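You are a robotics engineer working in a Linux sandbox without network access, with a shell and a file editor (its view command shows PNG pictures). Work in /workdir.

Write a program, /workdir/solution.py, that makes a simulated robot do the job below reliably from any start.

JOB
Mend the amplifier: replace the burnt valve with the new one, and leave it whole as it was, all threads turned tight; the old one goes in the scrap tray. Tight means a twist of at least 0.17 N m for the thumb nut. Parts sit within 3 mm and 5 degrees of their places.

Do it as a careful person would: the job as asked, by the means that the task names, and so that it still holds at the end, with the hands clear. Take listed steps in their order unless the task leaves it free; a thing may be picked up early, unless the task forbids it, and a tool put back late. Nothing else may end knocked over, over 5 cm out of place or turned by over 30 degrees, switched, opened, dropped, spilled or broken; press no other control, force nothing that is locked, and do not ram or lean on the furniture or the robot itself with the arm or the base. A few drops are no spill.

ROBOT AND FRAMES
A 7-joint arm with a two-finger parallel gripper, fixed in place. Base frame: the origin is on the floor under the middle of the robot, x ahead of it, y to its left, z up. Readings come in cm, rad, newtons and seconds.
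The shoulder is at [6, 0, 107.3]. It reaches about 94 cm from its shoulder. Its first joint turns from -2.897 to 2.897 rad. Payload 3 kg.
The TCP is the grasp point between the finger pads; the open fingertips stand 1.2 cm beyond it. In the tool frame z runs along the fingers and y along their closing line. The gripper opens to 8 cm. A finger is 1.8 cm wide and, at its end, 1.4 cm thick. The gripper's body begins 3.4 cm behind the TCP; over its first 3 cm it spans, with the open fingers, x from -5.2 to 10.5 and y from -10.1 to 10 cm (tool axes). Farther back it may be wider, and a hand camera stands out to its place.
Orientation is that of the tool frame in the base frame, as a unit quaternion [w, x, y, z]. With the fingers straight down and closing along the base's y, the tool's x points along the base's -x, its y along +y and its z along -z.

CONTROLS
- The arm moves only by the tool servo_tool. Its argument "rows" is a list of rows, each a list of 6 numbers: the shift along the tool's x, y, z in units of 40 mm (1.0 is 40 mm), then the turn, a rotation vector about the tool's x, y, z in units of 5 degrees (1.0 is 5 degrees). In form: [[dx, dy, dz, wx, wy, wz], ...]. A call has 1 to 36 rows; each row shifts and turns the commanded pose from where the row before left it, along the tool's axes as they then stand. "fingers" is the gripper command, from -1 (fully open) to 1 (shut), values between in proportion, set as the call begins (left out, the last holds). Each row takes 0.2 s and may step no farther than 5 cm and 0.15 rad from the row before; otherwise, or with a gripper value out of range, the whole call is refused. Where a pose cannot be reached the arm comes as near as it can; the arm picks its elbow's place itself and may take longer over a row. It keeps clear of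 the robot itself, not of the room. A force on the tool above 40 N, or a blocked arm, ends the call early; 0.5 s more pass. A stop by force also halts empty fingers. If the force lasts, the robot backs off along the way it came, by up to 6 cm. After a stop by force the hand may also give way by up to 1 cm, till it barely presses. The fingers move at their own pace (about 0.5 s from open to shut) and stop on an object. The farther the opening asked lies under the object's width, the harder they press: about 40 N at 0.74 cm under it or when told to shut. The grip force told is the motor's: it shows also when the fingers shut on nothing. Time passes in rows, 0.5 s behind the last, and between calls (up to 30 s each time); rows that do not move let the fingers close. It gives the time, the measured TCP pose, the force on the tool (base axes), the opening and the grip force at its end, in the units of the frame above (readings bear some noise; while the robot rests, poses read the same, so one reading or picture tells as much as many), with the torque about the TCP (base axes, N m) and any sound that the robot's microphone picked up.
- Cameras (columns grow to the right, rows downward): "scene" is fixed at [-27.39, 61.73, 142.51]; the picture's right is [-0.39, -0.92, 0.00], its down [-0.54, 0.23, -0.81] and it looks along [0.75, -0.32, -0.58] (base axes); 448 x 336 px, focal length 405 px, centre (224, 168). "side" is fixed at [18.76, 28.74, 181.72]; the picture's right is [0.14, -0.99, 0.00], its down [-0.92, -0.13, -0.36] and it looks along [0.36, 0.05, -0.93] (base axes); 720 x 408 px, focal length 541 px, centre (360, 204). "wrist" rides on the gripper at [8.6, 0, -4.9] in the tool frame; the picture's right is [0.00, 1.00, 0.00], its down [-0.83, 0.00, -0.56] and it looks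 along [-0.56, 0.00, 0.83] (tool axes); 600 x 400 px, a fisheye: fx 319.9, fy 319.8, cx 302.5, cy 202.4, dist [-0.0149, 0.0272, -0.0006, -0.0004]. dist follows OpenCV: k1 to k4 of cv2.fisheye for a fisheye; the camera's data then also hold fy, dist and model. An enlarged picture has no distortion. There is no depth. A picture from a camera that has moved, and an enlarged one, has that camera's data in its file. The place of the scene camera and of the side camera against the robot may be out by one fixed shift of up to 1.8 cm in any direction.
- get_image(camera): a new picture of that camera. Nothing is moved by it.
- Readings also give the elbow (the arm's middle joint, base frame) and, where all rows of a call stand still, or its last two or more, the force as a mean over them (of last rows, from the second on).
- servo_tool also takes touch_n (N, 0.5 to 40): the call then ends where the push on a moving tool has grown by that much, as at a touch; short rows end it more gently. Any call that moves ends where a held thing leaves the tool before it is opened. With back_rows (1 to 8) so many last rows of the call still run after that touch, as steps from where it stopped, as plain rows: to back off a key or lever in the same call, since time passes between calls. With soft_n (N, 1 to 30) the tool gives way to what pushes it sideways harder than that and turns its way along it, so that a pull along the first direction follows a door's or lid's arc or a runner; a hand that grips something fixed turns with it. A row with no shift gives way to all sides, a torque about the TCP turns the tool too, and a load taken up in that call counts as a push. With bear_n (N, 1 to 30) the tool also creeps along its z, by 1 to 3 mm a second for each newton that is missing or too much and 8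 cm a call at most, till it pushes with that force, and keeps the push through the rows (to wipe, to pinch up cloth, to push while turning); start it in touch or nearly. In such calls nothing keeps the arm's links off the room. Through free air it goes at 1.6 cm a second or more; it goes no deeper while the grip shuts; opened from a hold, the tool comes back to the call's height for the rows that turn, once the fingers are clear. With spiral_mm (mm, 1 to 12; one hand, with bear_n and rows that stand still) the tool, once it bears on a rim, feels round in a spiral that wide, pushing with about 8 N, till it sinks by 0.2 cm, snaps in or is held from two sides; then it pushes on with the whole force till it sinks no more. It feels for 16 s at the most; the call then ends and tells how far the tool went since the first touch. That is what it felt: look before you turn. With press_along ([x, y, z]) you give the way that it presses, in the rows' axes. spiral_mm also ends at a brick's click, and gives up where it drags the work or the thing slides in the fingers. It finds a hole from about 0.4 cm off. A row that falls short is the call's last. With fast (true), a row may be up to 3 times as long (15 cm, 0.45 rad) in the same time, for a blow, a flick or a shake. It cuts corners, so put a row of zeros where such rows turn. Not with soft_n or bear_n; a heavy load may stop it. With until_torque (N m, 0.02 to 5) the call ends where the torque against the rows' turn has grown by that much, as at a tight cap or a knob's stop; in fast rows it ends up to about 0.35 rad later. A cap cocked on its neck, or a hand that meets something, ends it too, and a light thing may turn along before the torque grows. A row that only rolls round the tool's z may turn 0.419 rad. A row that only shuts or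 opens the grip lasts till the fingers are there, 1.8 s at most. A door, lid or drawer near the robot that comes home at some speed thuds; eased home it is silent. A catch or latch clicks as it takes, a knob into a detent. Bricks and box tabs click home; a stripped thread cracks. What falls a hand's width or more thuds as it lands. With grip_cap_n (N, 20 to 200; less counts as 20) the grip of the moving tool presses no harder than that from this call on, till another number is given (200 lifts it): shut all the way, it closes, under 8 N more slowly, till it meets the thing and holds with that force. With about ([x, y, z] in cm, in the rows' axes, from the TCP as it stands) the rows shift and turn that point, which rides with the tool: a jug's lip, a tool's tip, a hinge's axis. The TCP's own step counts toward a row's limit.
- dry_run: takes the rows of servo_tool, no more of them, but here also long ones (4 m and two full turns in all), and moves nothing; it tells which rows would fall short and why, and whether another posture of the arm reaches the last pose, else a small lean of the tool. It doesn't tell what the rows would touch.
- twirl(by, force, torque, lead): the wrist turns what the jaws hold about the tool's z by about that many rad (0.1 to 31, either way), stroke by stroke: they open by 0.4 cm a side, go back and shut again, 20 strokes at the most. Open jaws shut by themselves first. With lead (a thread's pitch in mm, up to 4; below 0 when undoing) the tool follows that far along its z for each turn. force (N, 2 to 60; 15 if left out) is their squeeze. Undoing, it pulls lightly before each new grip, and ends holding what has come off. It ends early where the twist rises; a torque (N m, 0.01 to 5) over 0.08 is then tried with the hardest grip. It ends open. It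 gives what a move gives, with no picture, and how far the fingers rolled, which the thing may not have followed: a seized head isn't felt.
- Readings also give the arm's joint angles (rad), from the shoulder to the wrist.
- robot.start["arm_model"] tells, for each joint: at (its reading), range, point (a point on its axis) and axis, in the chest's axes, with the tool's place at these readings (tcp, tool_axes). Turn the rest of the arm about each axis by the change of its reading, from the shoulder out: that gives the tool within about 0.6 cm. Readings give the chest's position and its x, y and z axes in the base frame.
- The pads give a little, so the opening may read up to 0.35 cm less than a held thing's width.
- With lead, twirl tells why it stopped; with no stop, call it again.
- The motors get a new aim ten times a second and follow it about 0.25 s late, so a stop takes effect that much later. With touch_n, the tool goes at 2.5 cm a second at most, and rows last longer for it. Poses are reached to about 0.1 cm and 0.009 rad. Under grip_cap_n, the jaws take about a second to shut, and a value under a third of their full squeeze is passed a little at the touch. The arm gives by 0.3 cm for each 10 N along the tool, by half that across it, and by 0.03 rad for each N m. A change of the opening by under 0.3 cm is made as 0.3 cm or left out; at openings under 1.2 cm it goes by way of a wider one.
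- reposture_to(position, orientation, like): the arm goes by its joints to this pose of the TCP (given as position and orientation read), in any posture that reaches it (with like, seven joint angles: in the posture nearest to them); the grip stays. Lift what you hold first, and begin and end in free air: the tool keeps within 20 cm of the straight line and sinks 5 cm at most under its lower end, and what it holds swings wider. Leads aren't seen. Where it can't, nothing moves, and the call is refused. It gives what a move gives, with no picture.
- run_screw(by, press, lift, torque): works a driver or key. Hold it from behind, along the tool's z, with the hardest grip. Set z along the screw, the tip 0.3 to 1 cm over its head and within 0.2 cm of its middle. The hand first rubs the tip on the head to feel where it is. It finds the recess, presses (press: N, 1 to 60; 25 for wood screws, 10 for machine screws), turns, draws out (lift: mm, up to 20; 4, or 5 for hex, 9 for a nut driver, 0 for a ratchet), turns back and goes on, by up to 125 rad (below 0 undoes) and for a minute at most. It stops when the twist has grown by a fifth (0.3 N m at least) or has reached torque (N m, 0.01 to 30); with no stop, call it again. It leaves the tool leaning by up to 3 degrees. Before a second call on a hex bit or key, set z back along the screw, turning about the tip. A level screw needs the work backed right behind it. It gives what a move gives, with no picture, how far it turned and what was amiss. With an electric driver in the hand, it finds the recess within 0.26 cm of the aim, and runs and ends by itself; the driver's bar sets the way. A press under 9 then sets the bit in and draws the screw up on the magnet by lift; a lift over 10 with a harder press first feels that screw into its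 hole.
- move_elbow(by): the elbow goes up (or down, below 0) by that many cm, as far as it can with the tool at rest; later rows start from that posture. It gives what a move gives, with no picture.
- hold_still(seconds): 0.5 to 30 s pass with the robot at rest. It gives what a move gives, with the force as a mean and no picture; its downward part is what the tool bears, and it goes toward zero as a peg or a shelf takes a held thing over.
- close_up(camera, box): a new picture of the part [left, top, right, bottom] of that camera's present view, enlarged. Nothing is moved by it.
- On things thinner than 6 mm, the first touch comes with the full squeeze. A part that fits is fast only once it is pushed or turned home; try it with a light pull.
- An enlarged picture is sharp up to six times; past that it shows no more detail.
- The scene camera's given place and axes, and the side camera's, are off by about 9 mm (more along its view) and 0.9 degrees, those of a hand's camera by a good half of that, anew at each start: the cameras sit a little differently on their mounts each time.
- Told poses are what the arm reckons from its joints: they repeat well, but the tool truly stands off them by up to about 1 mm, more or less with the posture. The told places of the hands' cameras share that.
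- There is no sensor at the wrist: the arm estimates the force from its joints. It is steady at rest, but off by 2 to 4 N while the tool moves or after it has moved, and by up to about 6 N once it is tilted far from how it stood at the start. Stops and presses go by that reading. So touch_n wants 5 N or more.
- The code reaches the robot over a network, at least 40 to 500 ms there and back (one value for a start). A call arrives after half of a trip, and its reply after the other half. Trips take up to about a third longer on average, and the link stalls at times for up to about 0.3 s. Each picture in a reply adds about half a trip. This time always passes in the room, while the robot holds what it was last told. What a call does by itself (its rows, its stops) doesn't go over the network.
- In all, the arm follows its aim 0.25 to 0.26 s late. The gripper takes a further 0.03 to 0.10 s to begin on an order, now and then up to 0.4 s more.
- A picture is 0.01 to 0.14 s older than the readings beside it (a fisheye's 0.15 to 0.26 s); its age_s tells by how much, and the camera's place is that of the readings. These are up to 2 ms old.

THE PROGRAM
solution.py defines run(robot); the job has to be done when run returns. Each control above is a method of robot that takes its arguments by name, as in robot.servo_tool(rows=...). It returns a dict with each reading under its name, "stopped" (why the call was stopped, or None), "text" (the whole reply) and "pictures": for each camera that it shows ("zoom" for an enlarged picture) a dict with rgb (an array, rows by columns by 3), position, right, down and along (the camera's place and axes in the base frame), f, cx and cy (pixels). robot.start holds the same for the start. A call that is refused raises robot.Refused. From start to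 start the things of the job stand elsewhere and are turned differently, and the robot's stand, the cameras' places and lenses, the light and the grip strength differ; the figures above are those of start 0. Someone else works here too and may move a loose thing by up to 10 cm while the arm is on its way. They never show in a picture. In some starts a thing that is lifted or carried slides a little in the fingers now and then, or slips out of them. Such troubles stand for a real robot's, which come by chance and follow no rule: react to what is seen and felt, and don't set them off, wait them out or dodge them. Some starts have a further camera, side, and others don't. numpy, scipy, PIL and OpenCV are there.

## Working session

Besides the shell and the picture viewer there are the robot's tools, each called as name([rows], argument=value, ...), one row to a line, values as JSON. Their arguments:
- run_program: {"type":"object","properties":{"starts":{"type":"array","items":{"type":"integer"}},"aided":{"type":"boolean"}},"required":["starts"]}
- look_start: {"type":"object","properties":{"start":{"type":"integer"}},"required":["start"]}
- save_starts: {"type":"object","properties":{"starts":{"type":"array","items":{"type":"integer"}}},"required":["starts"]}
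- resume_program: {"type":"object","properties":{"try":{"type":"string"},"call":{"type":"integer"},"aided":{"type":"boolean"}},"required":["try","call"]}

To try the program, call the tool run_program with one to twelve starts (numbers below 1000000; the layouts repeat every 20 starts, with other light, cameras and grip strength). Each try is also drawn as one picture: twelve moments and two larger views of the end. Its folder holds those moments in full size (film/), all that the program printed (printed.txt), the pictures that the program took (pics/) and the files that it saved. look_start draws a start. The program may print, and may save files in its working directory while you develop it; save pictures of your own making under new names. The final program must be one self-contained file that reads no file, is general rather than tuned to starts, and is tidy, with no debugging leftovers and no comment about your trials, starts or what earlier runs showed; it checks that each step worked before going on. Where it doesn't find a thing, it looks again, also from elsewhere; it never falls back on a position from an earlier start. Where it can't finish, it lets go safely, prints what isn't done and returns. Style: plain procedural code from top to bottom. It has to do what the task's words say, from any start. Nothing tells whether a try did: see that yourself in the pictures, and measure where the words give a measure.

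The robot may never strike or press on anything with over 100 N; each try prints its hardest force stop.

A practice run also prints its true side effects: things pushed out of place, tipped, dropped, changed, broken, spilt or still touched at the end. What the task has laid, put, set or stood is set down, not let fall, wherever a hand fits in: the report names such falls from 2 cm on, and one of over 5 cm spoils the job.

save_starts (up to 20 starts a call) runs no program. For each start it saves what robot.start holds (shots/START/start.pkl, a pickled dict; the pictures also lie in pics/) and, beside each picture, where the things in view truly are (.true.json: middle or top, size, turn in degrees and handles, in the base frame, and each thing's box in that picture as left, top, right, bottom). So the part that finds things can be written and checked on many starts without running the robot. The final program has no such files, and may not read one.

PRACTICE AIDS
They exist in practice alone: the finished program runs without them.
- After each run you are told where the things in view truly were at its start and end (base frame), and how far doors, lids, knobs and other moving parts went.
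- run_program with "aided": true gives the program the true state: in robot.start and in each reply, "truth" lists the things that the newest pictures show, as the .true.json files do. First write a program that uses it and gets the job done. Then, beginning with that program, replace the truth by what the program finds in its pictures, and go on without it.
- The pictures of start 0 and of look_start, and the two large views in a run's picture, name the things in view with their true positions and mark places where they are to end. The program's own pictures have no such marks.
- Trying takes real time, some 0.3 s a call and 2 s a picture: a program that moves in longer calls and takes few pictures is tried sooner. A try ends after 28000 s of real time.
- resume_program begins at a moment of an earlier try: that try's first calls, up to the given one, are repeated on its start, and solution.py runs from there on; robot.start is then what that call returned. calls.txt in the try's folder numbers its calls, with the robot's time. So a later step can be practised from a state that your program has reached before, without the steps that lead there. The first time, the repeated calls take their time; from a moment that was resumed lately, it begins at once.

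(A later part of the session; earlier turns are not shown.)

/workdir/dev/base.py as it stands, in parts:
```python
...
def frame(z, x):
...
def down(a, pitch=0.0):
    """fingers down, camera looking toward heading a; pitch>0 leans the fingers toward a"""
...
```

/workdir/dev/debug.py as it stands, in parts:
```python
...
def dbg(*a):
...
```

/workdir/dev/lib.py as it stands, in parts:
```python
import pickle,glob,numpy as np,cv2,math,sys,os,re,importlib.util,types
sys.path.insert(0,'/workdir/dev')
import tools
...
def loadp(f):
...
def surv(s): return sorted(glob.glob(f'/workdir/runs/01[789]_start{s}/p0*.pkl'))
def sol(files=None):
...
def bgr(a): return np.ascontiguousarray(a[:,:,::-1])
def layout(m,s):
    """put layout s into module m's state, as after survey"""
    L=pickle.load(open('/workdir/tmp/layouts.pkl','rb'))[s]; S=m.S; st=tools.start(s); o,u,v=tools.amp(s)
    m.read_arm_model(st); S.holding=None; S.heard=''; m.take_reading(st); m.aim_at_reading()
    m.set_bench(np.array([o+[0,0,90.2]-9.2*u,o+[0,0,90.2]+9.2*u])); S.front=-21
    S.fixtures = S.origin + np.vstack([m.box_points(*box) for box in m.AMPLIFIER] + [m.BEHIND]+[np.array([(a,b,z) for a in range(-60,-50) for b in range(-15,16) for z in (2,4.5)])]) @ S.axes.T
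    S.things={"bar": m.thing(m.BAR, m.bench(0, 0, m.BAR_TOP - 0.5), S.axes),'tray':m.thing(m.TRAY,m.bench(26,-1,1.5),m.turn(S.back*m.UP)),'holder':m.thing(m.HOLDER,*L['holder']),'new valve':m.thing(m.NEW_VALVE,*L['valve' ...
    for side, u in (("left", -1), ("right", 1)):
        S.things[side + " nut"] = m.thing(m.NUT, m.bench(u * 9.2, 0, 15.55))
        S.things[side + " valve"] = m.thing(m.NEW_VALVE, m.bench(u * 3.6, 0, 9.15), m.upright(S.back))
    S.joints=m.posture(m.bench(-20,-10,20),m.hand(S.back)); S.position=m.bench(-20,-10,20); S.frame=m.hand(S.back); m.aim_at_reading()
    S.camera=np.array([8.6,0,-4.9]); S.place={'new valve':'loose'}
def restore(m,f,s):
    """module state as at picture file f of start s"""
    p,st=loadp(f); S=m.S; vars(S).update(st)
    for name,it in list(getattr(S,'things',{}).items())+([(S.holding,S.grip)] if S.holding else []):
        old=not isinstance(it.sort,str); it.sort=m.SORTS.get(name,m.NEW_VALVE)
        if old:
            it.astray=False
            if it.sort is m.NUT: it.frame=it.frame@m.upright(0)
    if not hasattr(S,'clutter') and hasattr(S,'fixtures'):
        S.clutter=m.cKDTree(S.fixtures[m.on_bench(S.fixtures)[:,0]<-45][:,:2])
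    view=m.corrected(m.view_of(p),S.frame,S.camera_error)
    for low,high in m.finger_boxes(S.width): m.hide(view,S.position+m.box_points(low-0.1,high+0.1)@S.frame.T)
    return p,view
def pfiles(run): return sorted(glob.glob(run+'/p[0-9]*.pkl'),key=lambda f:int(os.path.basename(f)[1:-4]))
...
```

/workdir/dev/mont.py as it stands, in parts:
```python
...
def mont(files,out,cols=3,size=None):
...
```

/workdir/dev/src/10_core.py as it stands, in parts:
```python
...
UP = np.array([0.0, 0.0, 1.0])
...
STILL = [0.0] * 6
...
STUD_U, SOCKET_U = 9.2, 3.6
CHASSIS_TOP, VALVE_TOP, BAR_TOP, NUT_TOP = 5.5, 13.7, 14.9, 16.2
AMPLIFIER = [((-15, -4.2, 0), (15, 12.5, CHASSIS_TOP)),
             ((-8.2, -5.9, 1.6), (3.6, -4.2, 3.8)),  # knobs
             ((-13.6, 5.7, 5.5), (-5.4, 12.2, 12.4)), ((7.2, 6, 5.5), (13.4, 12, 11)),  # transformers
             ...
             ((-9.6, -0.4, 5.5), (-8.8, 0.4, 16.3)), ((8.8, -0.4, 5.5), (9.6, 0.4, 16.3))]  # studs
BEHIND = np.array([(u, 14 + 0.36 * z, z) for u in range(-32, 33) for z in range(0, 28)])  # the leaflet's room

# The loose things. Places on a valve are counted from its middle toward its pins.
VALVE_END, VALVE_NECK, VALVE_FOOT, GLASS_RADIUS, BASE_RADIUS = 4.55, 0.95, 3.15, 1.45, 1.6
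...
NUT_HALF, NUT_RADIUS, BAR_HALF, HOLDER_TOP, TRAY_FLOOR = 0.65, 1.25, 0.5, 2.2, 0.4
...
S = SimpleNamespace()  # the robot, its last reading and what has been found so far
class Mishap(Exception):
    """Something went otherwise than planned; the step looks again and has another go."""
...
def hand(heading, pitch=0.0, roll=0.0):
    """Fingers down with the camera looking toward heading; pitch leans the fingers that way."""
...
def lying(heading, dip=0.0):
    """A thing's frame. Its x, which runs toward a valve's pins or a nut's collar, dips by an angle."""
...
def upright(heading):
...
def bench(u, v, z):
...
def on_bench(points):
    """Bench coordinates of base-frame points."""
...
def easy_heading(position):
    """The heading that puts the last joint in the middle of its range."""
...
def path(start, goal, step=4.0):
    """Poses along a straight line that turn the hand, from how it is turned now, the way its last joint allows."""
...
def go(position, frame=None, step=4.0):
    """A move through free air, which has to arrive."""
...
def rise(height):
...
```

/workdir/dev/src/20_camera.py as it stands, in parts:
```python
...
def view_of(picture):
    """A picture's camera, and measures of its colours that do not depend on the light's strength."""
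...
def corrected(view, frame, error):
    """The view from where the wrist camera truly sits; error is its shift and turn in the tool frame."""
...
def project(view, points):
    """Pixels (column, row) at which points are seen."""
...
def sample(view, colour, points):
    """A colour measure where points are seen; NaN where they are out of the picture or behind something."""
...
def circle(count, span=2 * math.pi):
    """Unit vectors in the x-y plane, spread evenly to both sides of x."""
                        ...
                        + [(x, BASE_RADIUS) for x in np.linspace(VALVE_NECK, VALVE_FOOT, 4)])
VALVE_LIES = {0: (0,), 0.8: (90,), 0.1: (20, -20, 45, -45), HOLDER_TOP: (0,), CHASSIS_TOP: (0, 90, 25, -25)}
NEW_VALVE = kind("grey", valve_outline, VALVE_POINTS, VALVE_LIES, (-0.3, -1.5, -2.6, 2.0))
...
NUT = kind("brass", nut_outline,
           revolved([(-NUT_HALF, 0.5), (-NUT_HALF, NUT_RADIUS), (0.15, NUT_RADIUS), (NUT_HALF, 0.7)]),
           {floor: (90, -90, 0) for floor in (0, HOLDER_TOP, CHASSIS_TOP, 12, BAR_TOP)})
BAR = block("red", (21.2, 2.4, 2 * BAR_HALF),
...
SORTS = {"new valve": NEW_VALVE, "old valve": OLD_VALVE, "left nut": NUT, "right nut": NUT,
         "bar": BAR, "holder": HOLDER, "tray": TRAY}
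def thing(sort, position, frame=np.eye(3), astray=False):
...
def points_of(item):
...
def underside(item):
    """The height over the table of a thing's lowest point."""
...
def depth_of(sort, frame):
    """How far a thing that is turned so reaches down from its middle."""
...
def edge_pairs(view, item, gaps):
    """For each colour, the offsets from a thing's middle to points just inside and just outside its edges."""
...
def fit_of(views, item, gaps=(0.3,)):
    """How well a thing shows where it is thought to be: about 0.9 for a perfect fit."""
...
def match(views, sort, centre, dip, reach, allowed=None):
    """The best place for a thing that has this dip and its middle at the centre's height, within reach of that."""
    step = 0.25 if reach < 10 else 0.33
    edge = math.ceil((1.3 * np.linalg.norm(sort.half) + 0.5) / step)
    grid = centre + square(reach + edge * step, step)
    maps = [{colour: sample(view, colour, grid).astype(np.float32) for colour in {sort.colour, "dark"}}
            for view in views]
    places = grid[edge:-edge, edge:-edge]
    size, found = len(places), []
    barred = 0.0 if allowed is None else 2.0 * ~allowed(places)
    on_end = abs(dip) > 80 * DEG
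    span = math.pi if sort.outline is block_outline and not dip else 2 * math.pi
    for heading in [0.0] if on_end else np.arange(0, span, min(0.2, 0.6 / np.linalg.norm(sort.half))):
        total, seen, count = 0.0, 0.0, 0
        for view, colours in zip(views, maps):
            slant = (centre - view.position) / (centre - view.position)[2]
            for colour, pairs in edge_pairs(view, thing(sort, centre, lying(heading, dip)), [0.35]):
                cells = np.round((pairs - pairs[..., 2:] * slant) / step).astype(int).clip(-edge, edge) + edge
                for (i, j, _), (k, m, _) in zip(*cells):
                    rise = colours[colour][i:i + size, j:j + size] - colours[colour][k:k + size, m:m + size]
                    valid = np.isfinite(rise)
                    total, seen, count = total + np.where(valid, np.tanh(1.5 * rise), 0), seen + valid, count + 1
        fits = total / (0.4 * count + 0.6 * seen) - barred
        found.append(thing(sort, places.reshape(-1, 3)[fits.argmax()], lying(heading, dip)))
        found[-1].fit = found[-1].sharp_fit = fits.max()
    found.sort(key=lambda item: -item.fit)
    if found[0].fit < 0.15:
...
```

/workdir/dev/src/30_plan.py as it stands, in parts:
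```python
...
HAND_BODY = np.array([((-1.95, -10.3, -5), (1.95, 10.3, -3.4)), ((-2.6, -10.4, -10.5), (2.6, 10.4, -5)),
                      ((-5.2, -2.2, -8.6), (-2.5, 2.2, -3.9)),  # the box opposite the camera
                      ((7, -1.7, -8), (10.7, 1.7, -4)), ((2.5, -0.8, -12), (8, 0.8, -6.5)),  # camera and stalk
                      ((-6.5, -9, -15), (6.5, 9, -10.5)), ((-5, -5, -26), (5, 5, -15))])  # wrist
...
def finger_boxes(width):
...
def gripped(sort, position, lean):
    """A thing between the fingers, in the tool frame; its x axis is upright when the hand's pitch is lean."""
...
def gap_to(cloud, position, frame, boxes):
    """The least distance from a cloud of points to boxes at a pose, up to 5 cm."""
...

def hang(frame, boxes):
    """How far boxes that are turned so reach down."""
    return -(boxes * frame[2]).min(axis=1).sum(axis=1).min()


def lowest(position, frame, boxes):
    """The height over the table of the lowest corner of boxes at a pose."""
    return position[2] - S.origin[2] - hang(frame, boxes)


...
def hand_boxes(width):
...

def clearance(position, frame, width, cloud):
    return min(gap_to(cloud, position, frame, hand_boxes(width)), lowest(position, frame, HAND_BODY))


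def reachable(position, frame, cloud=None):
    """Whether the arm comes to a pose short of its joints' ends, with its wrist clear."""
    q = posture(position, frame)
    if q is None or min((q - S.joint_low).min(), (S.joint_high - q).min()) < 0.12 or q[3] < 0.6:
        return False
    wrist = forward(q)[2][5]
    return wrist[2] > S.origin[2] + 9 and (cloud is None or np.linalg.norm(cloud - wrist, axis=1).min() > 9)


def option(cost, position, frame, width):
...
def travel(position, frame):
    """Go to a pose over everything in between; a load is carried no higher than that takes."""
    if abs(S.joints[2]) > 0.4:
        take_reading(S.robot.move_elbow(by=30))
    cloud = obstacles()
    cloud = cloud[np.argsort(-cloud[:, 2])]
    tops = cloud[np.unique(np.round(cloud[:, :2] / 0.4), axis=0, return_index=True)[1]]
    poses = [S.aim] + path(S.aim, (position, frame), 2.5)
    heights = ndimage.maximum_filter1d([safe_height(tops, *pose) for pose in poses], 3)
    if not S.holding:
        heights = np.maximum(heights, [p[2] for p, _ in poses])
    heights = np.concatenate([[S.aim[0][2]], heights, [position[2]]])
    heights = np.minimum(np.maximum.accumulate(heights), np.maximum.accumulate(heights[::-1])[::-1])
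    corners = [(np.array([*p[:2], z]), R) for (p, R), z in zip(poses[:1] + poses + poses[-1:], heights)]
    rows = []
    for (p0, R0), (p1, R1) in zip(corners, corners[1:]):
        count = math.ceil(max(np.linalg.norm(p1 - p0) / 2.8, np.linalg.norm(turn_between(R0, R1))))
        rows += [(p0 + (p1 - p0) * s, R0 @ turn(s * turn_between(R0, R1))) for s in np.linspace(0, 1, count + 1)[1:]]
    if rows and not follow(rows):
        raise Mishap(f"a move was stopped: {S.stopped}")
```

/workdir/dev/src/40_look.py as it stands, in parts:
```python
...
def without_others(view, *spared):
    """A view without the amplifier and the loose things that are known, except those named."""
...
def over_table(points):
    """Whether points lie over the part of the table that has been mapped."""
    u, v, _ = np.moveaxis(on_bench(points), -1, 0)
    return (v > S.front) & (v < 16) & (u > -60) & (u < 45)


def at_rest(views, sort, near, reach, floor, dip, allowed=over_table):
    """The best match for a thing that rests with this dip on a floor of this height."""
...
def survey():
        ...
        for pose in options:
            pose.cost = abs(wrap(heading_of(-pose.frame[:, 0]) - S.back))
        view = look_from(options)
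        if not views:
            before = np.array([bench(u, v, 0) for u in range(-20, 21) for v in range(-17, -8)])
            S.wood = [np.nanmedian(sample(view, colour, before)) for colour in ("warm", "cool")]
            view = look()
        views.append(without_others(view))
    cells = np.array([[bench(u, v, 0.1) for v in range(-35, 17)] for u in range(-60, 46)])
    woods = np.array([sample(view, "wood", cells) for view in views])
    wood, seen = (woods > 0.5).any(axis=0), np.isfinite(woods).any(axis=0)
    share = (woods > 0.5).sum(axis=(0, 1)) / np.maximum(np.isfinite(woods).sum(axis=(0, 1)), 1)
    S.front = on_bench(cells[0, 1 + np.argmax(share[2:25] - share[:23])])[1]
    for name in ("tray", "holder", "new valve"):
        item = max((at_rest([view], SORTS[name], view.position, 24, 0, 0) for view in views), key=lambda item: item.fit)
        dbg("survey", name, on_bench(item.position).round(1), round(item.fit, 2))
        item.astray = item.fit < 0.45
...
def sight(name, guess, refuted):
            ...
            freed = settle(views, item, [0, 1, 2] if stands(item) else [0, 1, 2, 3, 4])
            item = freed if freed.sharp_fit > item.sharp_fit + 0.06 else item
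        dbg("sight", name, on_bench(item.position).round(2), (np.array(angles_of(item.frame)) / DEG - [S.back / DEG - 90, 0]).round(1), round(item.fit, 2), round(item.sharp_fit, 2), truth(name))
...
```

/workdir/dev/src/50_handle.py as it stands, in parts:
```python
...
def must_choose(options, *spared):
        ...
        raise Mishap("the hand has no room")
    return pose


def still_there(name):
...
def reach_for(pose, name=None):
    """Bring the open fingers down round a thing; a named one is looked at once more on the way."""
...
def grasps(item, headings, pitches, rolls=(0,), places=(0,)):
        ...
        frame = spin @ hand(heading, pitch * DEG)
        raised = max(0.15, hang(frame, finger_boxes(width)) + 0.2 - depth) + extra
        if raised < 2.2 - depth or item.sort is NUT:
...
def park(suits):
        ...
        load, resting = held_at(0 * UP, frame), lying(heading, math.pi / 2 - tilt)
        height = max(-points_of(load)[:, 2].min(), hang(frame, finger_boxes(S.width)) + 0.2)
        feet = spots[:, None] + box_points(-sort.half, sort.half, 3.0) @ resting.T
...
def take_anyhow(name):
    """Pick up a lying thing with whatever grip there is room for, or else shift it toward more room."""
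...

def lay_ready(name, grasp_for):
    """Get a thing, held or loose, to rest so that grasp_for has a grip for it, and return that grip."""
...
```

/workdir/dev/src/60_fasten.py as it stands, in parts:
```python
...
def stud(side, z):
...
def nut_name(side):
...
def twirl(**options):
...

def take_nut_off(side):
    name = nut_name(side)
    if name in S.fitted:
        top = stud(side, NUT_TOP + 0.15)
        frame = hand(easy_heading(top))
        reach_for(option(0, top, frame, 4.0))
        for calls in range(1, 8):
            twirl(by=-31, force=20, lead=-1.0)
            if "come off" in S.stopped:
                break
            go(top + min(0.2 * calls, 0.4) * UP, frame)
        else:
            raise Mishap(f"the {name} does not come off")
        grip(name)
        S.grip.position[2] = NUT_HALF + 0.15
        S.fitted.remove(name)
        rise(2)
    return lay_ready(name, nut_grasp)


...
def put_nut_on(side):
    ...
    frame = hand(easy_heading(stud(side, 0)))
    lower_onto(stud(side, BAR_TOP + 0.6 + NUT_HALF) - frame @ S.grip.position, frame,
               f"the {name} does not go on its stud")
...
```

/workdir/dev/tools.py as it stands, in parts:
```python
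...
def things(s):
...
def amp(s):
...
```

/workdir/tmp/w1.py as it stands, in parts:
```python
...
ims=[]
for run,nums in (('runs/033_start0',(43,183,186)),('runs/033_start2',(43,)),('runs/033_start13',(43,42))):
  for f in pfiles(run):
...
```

View /workdir/tmp/m.png

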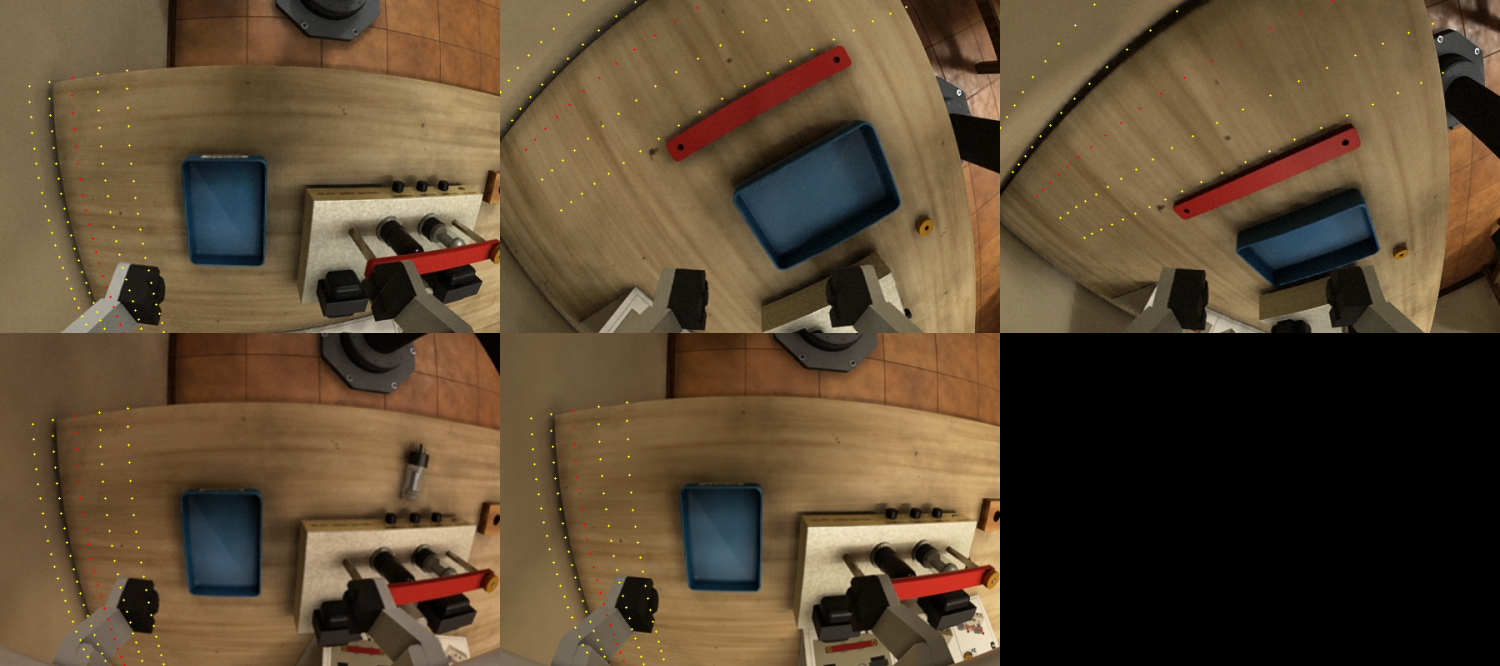

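```bash
cd /workdir; cat > tmp/w2.py <<'E'
import sys; sys.path.insert(0,'/workdir/dev')
from lib import *
m=sol(); S=m.S
ims=[]
for s in range(20):
    best=None
    o,u,v=tools.amp(s)
    for f in surv(s):
        p,st=loadp(f)
        uu=(np.array(p['position'])-o)@u
        if best is None or uu>best[0]: best=(uu,f,p,st)
    if best is None: print(s,'none'); continue
    uu,f,p,st=best
    S.wood=(0.25,-0.45)
    view=m.view_of(p)
    if 'camera_error' in st: view=m.corrected(view,st['frame'],st['camera_error'])
    U,V=np.meshgrid(np.arange(20,75,0.2),np.arange(25,-30,-0.2))
    P=o*[1,1,0]+[0,0,74]+U[...,None]*u+V[...,None]*v
    px=m.project(view,P).astype(np.float32)
    im=cv2.remap(bgr(p['rgb']),px[...,0],px[...,1],cv2.INTER_LINEAR)
    im=np.clip(im*(110/max(np.median(im[im>0]),40)),0,255).astype(np.uint8)
    im[::6,int((54-20)/0.2)]=(0,0,255)
    cv2.putText(im,str(s),(3,18),0,0.6,(0,255,255),2)
    ims.append(im)
mont(ims,'/workdir/tmp/m.png',7,200)
E
python3 tmp/w2.py
```

```text
(no output)
```

View /workdir/tmp/m.png

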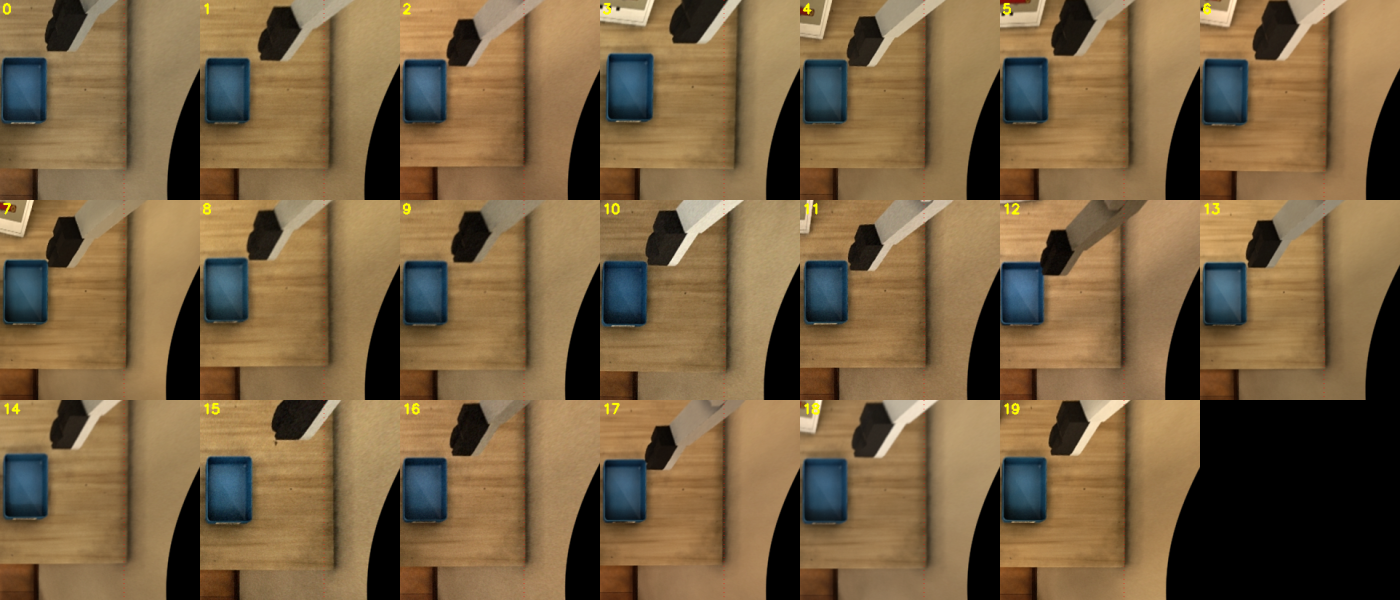

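```bash
cd /workdir; cat tmp/r3.py | head -30; ls runs/033_start13/p3[23]*; cat > dev/ov.py <<'E'
"""ov.py run name nums -> overlay of S.things[name] (state of the NEXT picture) on crops"""
import sys; sys.path.insert(0,'/workdir/dev')
from lib import *
def crop(m,p,view,item,size=300,scale=1.6):
    im=bgr(p['rgb']); im=np.clip(im*(110/max(np.median(im),40)),0,255).astype(np.uint8)
    pts=m.project(view,m.points_of(item)); c=(pts.max(0)+pts.min(0))/2; r=max((pts.max(0)-pts.min(0)).max()*scale/2,30); k=size/(2*r)
    M=np.array([[k,0,size/2-k*c[0]],[0,k,size/2-k*c[1]]]); out=cv2.warpAffine(im,M,(size,size),flags=cv2.INTER_CUBIC)
    for colour,pairs in m.edge_pairs(view,item,[0.3]):
        P=item.position+pairs; d=np.tanh(1.5*np.subtract(*m.sample(view,colour,P)))
        for q,x in zip(m.project(view,P.mean(0)),d):
            cv2.circle(out,tuple(int(t) for t in M@[*q,1]),2,(255,0,0) if np.isnan(x) else (0,255,0) if x>0.5 else (0,255,255) if x>0.15 else (0,0,255),-1)
    return out
E
cat > tmp/w3.py <<'E'
import sys; sys.path.insert(0,'/workdir/dev')
from lib import *
from ov import crop
m=sol(); S=m.S
ims=[]
for f in pfiles('runs/033_start13'):
    n=int(os.path.basename(f)[1:-4])
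    if 318<n<340 or 143<n<151:
        p,v=restore(m,f,13); m.without_others(v,'new valve')
        it=m.thing(m.NEW_VALVE,m.bench(-24.8,-3.94,5.35),m.upright(S.back))
        im=crop(m,p,v,it); cv2.putText(im,'%d %.2f'%(n,m.fit_of([v],it)),(3,18),0,0.6,(0,255,255),2); ims.append(im)
mont(ims,'/workdir/tmp/m.png',4,300)
E
python3 tmp/w3.py
```

```text
import sys,time; sys.path.insert(0,'/workdir/dev')
from lib import *
m=sol(sorted(glob.glob('/workdir/dev/src/[1-4]*.py'))); S=m.S
def crop(p,view,it,half=70,sc=3):
    im=bgr(p['rgb']); c=m.project(view,it.position)
    M=np.array([[sc,0,sc*(half-c[0])],[0,sc,sc*(half-c[1])]])
    im=cv2.warpAffine(im,M,(2*half*sc,2*half*sc))
    for col,pairs in m.edge_pairs(view,it,[0.0]):
        for q in m.project(view,it.position+pairs[0]): cv2.circle(im,tuple(((q-c+half)*sc).astype(int)),2,(0,255,0),-1)
    return im
if __name__=='__main__':
  ims=[]
  for s,key,k in ((1,'old valve',1),(10,'old valve',1),(15,'old valve',1),(13,'old valve',1),(13,'left nut',1),(13,'right nut',2),(16,'left nut',1),(8,'left nut',1)):
    run='/workdir/runs/031_start%d'%s; log=open(run+'/log.txt').read().split('\n')
    for i in [i for i,l in enumerate(log) if l.startswith('locate '+key)][:k]:
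        n=int(re.match(r'\s+#(\d+)',log[i-1]).group(1)); f='%s/p%03d.pkl'%(run,n); st=loadp(f)[1]; p,view=restore(m,f,0)
        it=m.at_rest([view],m.SORTS[key],S.things[key].position,7,0,90 if 'nut' in key else 0)
        ims.append(crop(p,view,it,*((100,2) if 'valve' in key else (50,4))))
        if 'nut' in key:
            q=m.project(view,it.position+0.8*m.circle(6)+0.6*m.UP).astype(int); print(s,[tuple(p['rgb'][y,x]) for x,y in q][:6].__repr__().replace('np.uint8',''), np.round(S.wood,2))
  mont(ims,'/workdir/tmp/m.png',5,300)
runs/033_start13/p320.pkl
runs/033_start13/p324.pkl
runs/033_start13/p327.pkl
runs/033_start13/p330.pkl
runs/033_start13/p334.pkl
runs/033_start13/p338.pkl
```

View /workdir/tmp/m.png

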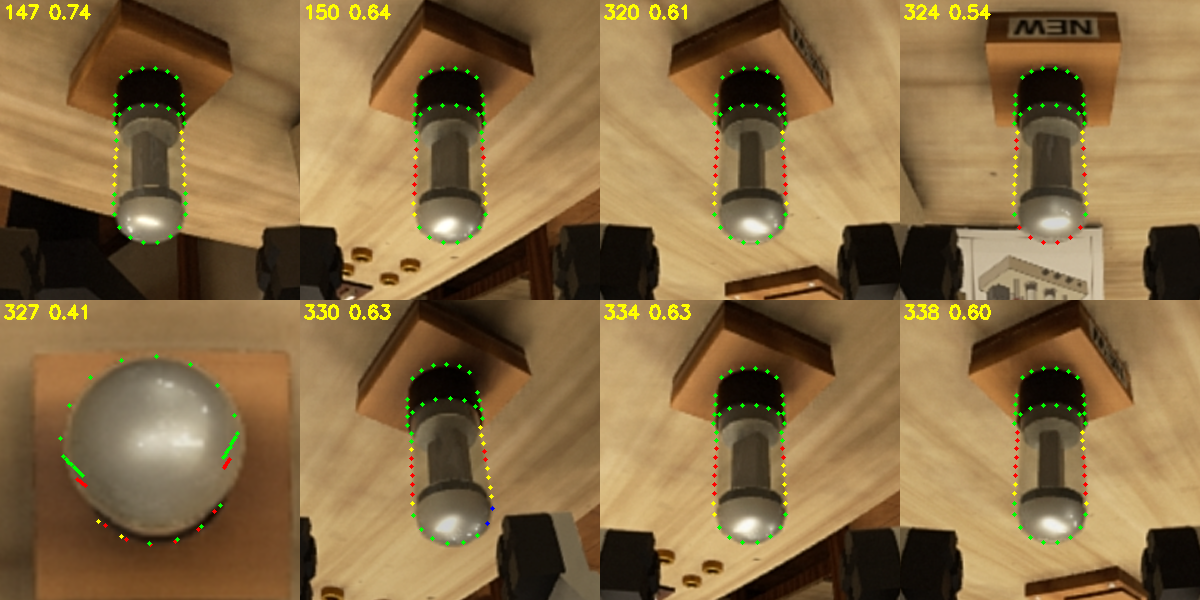

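```bash
cd /workdir; python3 - <<'E'
import re
def sub(f,a,b):
    s=open('dev/src/'+f).read(); assert s.count(a)==1,(f,a,s.count(a)); open('dev/src/'+f,'w').write(s.replace(a,b))
sub('20_camera.py','''    edge = math.ceil((1.3 * np.linalg.norm(sort.half) + 0.5) / step)
''','''    edge = math.ceil((np.linalg.norm(sort.half) + 3 * depth_of(sort, lying(0, dip)) + 0.5) / step)
''')
sub('20_camera.py','''            slant = (centre - view.position) / (centre - view.position)[2]
            for colour, pairs in edge_pairs(view, thing(sort, centre, lying(heading, dip)), [0.35]):
                cells = np.round((pairs - pairs[..., 2:] * slant) / step).astype(int).clip(-edge, edge) + edge
''','''            sight_line = centre - view.position
            for colour, pairs in edge_pairs(view, thing(sort, centre, lying(heading, dip)), [0.35]):
                shadows = (sight_line + pairs) * sight_line[2] / (sight_line + pairs)[..., 2:] - sight_line
                cells = np.round(shadows / step).astype(int).clip(-edge, edge) + edge
''')
sub('20_camera.py','''           {floor: (90, -90, 0) for floor in (0, HOLDER_TOP, CHASSIS_TOP, 12, BAR_TOP)})''',
'''           {**dict.fromkeys((0, HOLDER_TOP, CHASSIS_TOP, 12, BAR_TOP), (90, -90, 0)), THREAD_TOP: (90,)})''')
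sub('10_core.py','''CHASSIS_TOP, VALVE_TOP, BAR_TOP, NUT_TOP = 5.5, 13.7, 14.9, 16.2
''','''CHASSIS_TOP, VALVE_TOP, BAR_TOP, NUT_TOP = 5.5, 13.7, 14.9, 16.2
THREAD_TOP = 15.5  # where a nut rests on its stud before it is turned
''')
sub('10_core.py','''  # the leaflet's room
''','''  # the leaflet's room
WALL_U = 54.0  # the table's end, with the wall behind it
''')
sub('30_plan.py','''def clearance(position, frame, width, cloud):
    return min(gap_to(cloud, position, frame, hand_boxes(width)), lowest(position, frame, HAND_BODY))
''','''def from_wall(position, frame):
    return WALL_U - on_bench(position)[0] - extent(S.axes[:, 0], frame, HAND_BODY)


def clearance(position, frame, width, cloud):
    return min(gap_to(cloud, position, frame, hand_boxes(width)), lowest(position, frame, HAND_BODY),
               from_wall(position, frame))
''')
sub('30_plan.py','''def hang(frame, boxes):
    """How far boxes that are turned so reach down."""
    return -(boxes * frame[2]).min(axis=1).sum(axis=1).min()
''','''def extent(way, frame, boxes):
    """How far boxes that are turned so reach in a direction."""
    return (boxes * (way @ frame)).max(axis=1).sum(axis=1).max()
''')
sub('30_plan.py','- hang(frame, boxes)','- extent(-UP, frame, boxes)')
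sub('50_handle.py','hang(frame, finger_boxes(width))','extent(-UP, frame, finger_boxes(width))')
sub('50_handle.py','hang(frame, finger_boxes(S.width))','extent(-UP, frame, finger_boxes(S.width))')
sub('30_plan.py','''    return wrist[2] > S.origin[2] + 9 and (cloud is None or np.linalg.norm(cloud - wrist, axis=1).min() > 9)
''','''    u, _, z = on_bench(wrist)
    return z > 9 and u < WALL_U - 7 and (cloud is None or np.linalg.norm(cloud - wrist, axis=1).min() > 9)
''')
sub('30_plan.py','''    poses = [S.aim] + path(S.aim, (position, frame), 2.5)
''','''    poses = [S.aim] + [(p + min(0, from_wall(p, R)) * S.axes[:, 0], R) for p, R in path(S.aim, (position, frame), 2.5)]
''')
sub('40_look.py','(u > -60) & (u < 45)','(u > -60) & (u < WALL_U - 2)')
sub('40_look.py','for u in range(-60, 46)])','for u in range(-60, 51)])')
sub('40_look.py','''            item = freed if freed.sharp_fit > item.sharp_fit + 0.06 else item''','''            item = freed if freed.sharp_fit > item.sharp_fit + 0.06 and underside(freed) > -0.05 else item''')
E
grep -n "hang(" dev/src/*.py; python3 - <<'E'
import sys; sys.path.insert(0,'/workdir/dev')
from lib import *
m=sol(); S=m.S
for run,name,ns in (('runs/033_start13','new valve',(320,324)),('runs/033_start13','left nut',None),('runs/033_start0','old valve',None),('runs/033_start2','bar',(313,316))):
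    fs=pfiles(run); 
    if ns is None:
        last={'left nut':206,'old valve':219}[name]; i=[int(os.path.basename(f)[1:-4]) for f in fs].index(last); sel=fs[i-1:i+1]
    else: sel=[f for f in fs if int(os.path.basename(f)[1:-4]) in ns]
    vs=[m.without_others(restore(m,f,0)[1],name) for f in sel]
    g=S.things[name]; sort=m.SORTS[name]
    for fl,dips in sort.lies.items():
        for d in dips:
            it=m.at_rest(vs,sort,g.position,7,fl,d)
            if it.fit>0.4: print(name,fl,d,m.on_bench(it.position).round(2),round(it.fit,2),round(it.sharp_fit,2))
E
```

```text
new valve 0.8 90 [-24.84  -4.03   5.35] 0.57 0.53
new valve 0.1 -20 [-26.52  -3.14   2.57] 0.44 0.4
new valve 0.1 45 [-24.78  -2.82   4.01] 0.44 0.38
left nut 14.9 90 [-9.17 -0.39 15.55] 0.48 0.45
left nut 14.9 -90 [-9.23 -0.49 15.55] 0.49 0.36
left nut 14.9 0 [-8.9  -0.35 16.13] 0.61 0.56
left nut 15.5 90 [-9.18  0.08 16.15] 0.49 0.5
old valve 0 0 [26.01 -0.31  1.57] 0.61 0.59
old valve 0.8 90 [26.25 -2.05  5.35] 0.46 0.36
old valve 0.1 20 [25.93 -0.44  2.65] 0.5 0.44
old valve 0.1 -20 [25.9  -0.18  2.57] 0.7 0.57
old valve 0.1 45 [26.23 -1.94  4.01] 0.42 0.33
old valve 0.1 -45 [26.21 -1.2   3.76] 0.45 0.44
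old valve 5.5 0 [25.35 -1.33  7.07] 0.51 0.39
old valve 5.5 25 [18.88 -1.93  8.31] 0.43 0.38
bar 0 0 [15.06 -4.65  0.5 ] 0.43 0.36
bar 0.1 8 [15.17 -5.64  2.07] 0.71 0.6
bar 0.1 18 [20.86 -5.19  3.85] 0.47 0.39
bar 2.8 0 [15.2  -5.74  3.3 ] 0.52 0.45
```

```bash
cd /workdir; cat > tmp/w3.py <<'E'
import sys; sys.path.insert(0,'/workdir/dev')
from lib import *
from ov import crop
m=sol(); S=m.S
ims=[]
for run,name,lo,hi,mk in (('runs/033_start13','left nut',195,212,lambda:m.thing(m.NUT,m.bench(-9.2,0,16.15),m.upright(0))),('runs/033_start0','old valve',213,220,lambda:m.thing(m.OLD_VALVE,m.bench(25.9,-0.6,1.93),m.lying(S.back+np.pi-0.03,-0.04)))):
  for f in pfiles(run):
    n=int(os.path.basename(f)[1:-4])
    if lo<n<hi:
        p,v=restore(m,f,13); m.without_others(v,name)
        it=mk()
        im=crop(m,p,v,it,300,2.2 if 'nut' in name else 1.5); cv2.putText(im,'%d %.2f'%(n,m.fit_of([v],it)),(3,18),0,0.6,(0,255,255),2); ims.append(im)
mont(ims,'/workdir/tmp/m.png',3,300)
E
python3 tmp/w3.py
```

```text
(no output)
```

View /workdir/tmp/m.png

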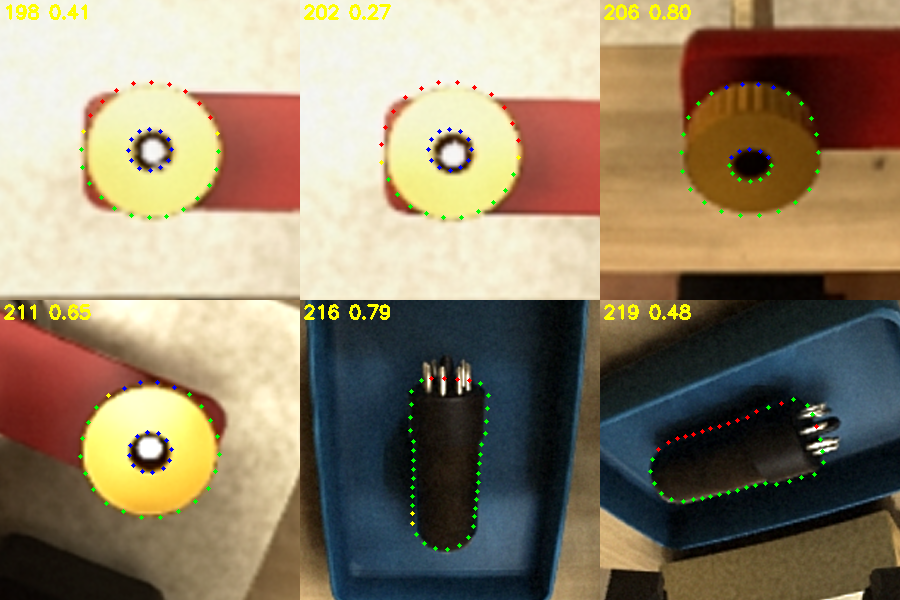

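```bash
cd /workdir; cat > dev/sub.py <<'E'
def sub(f,a,b):
    s=open('/workdir/dev/src/'+f).read(); assert s.count(a)==1,(f,a,s.count(a)); open('/workdir/dev/src/'+f,'w').write(s.replace(a,b))
E
python3 - <<'E'
import sys; sys.path.insert(0,'dev')
from sub import sub
sub('20_camera.py','''VALVE_LIES = {0: (0,), 0.8: (90,), 0.1: (20, -20, 45, -45), HOLDER_TOP: (0,), CHASSIS_TOP: (0, 90, 25, -25)}''',
'''VALVE_LIES = {0: (0,), 0.8: (90,), TRAY_FLOOR: (0,), 0.1: (20, -20, 45, -45), HOLDER_TOP: (0,),
              CHASSIS_TOP: (0, 90, 25, -25), VALVE_TOP - 2 * VALVE_END: (90,)}''')
sub('20_camera.py','dict.fromkeys((0, HOLDER_TOP,','dict.fromkeys((0, TRAY_FLOOR, HOLDER_TOP,')
sub('50_handle.py','''def lay_ready(name, grasp_for):''','''def lay_ready(name, grasp_for, take=take_anyhow):''')
sub('50_handle.py','''            return pose
        take_anyhow(name)
''','''            return pose
        take(name)
''')
sub('60_fasten.py','''def take_nut_off(side):
    name = nut_name(side)
    if name in S.fitted:
        top = stud(side, NUT_TOP + 0.15)
        frame = hand(easy_heading(top))
        reach_for(option(0, top, frame, 4.0))
        for calls in range(1, 8):
            twirl(by=-31, force=20, lead=-1.0)
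            if "come off" in S.stopped:
                break
            go(top + min(0.2 * calls, 0.4) * UP, frame)
        else:
            raise Mishap(f"the {name} does not come off")
        grip(name)
        S.grip.position[2] = NUT_HALF + 0.15
        S.fitted.remove(name)
        rise(2)
    return lay_ready(name, nut_grasp)
''','''def unscrew(name, top):
    frame = hand(easy_heading(top))
    reach_for(option(0, top + 0.15 * UP, frame, 4.0))
    for height in (0.35, 0.55, 0.55, 0.55, 0.55, 0.55, 0.55):
        twirl(by=-31, force=20, lead=-1.0)
        if "come off" in S.stopped:
            break
        go(top + height * UP, frame)
    else:
        raise Mishap(f"the {name} does not come off")
    grip(name)
    S.grip = gripped(NUT, (NUT_HALF + 0.15) * UP, 0.0)
    S.fitted.discard(name)
    rise(2)


def take_nut(name):
    """Take up a loose nut, which may have fallen back on a stud."""
    for side in (-1, 1):
        if np.linalg.norm(S.things[name].position - stud(side, NUT_TOP)) < 1.2:
            return unscrew(name, stud(side, THREAD_TOP + 2 * NUT_HALF))
    return take_anyhow(name)


def take_nut_off(side):
    name = nut_name(side)
    if name in S.fitted:
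        unscrew(name, stud(side, NUT_TOP))
    return lay_ready(name, nut_grasp, take_nut)
''')
sub('60_fasten.py','stud(side, BAR_TOP + 0.6 + NUT_HALF)','stud(side, THREAD_TOP + NUT_HALF)')
E
cat > dev/sabotage.py <<'E'


# ======== development only: drops held things on purpose
import zlib as _zlib
_SAB = SimpleNamespace(rng=None, left=None, count=0, per={})
_SAB_P, _SAB_MAX, _SAB_SALT = 0.45, 4, 0
_servo0, _grip0 = servo, grip
def grip(name):
    _grip0(name)
    if _SAB.rng is None:
        _SAB.rng = np.random.default_rng(_zlib.crc32(S.camera_error.tobytes()) + _SAB_SALT)
    _SAB.left = _SAB.rng.uniform(2.5, 30) if _SAB.rng.random() < _SAB_P and _SAB.count < _SAB_MAX and _SAB.per.get(name, 0) < 2 else None

def servo(rows, **options):
    if S.holding and _SAB.left is not None and not options:
        way = np.cumsum([4 * np.linalg.norm(r[:3]) for r in rows])
        if way[-1] > _SAB.left:
            k = int(np.argmax(way > _SAB.left)) + 1
            _SAB.left = None; _SAB.count += 1; _SAB.per[S.holding] = _SAB.per.get(S.holding, 0) + 1
            _servo0(rows[:k])
            dbg("!!! SABOTAGE", S.holding, on_bench(S.position).round(1))
            print("sabotage", S.holding)
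            S.robot.servo_tool(rows=[STILL], fingers=1 - (S.width + 0.7) / 4)
            return _servo0([STILL], fingers=1.0)
        _SAB.left -= way[-1]
    return _servo0(rows, **options)
E
dev/build.sh dev dev/sabotage.py && echo ok
```

```text
ok
```

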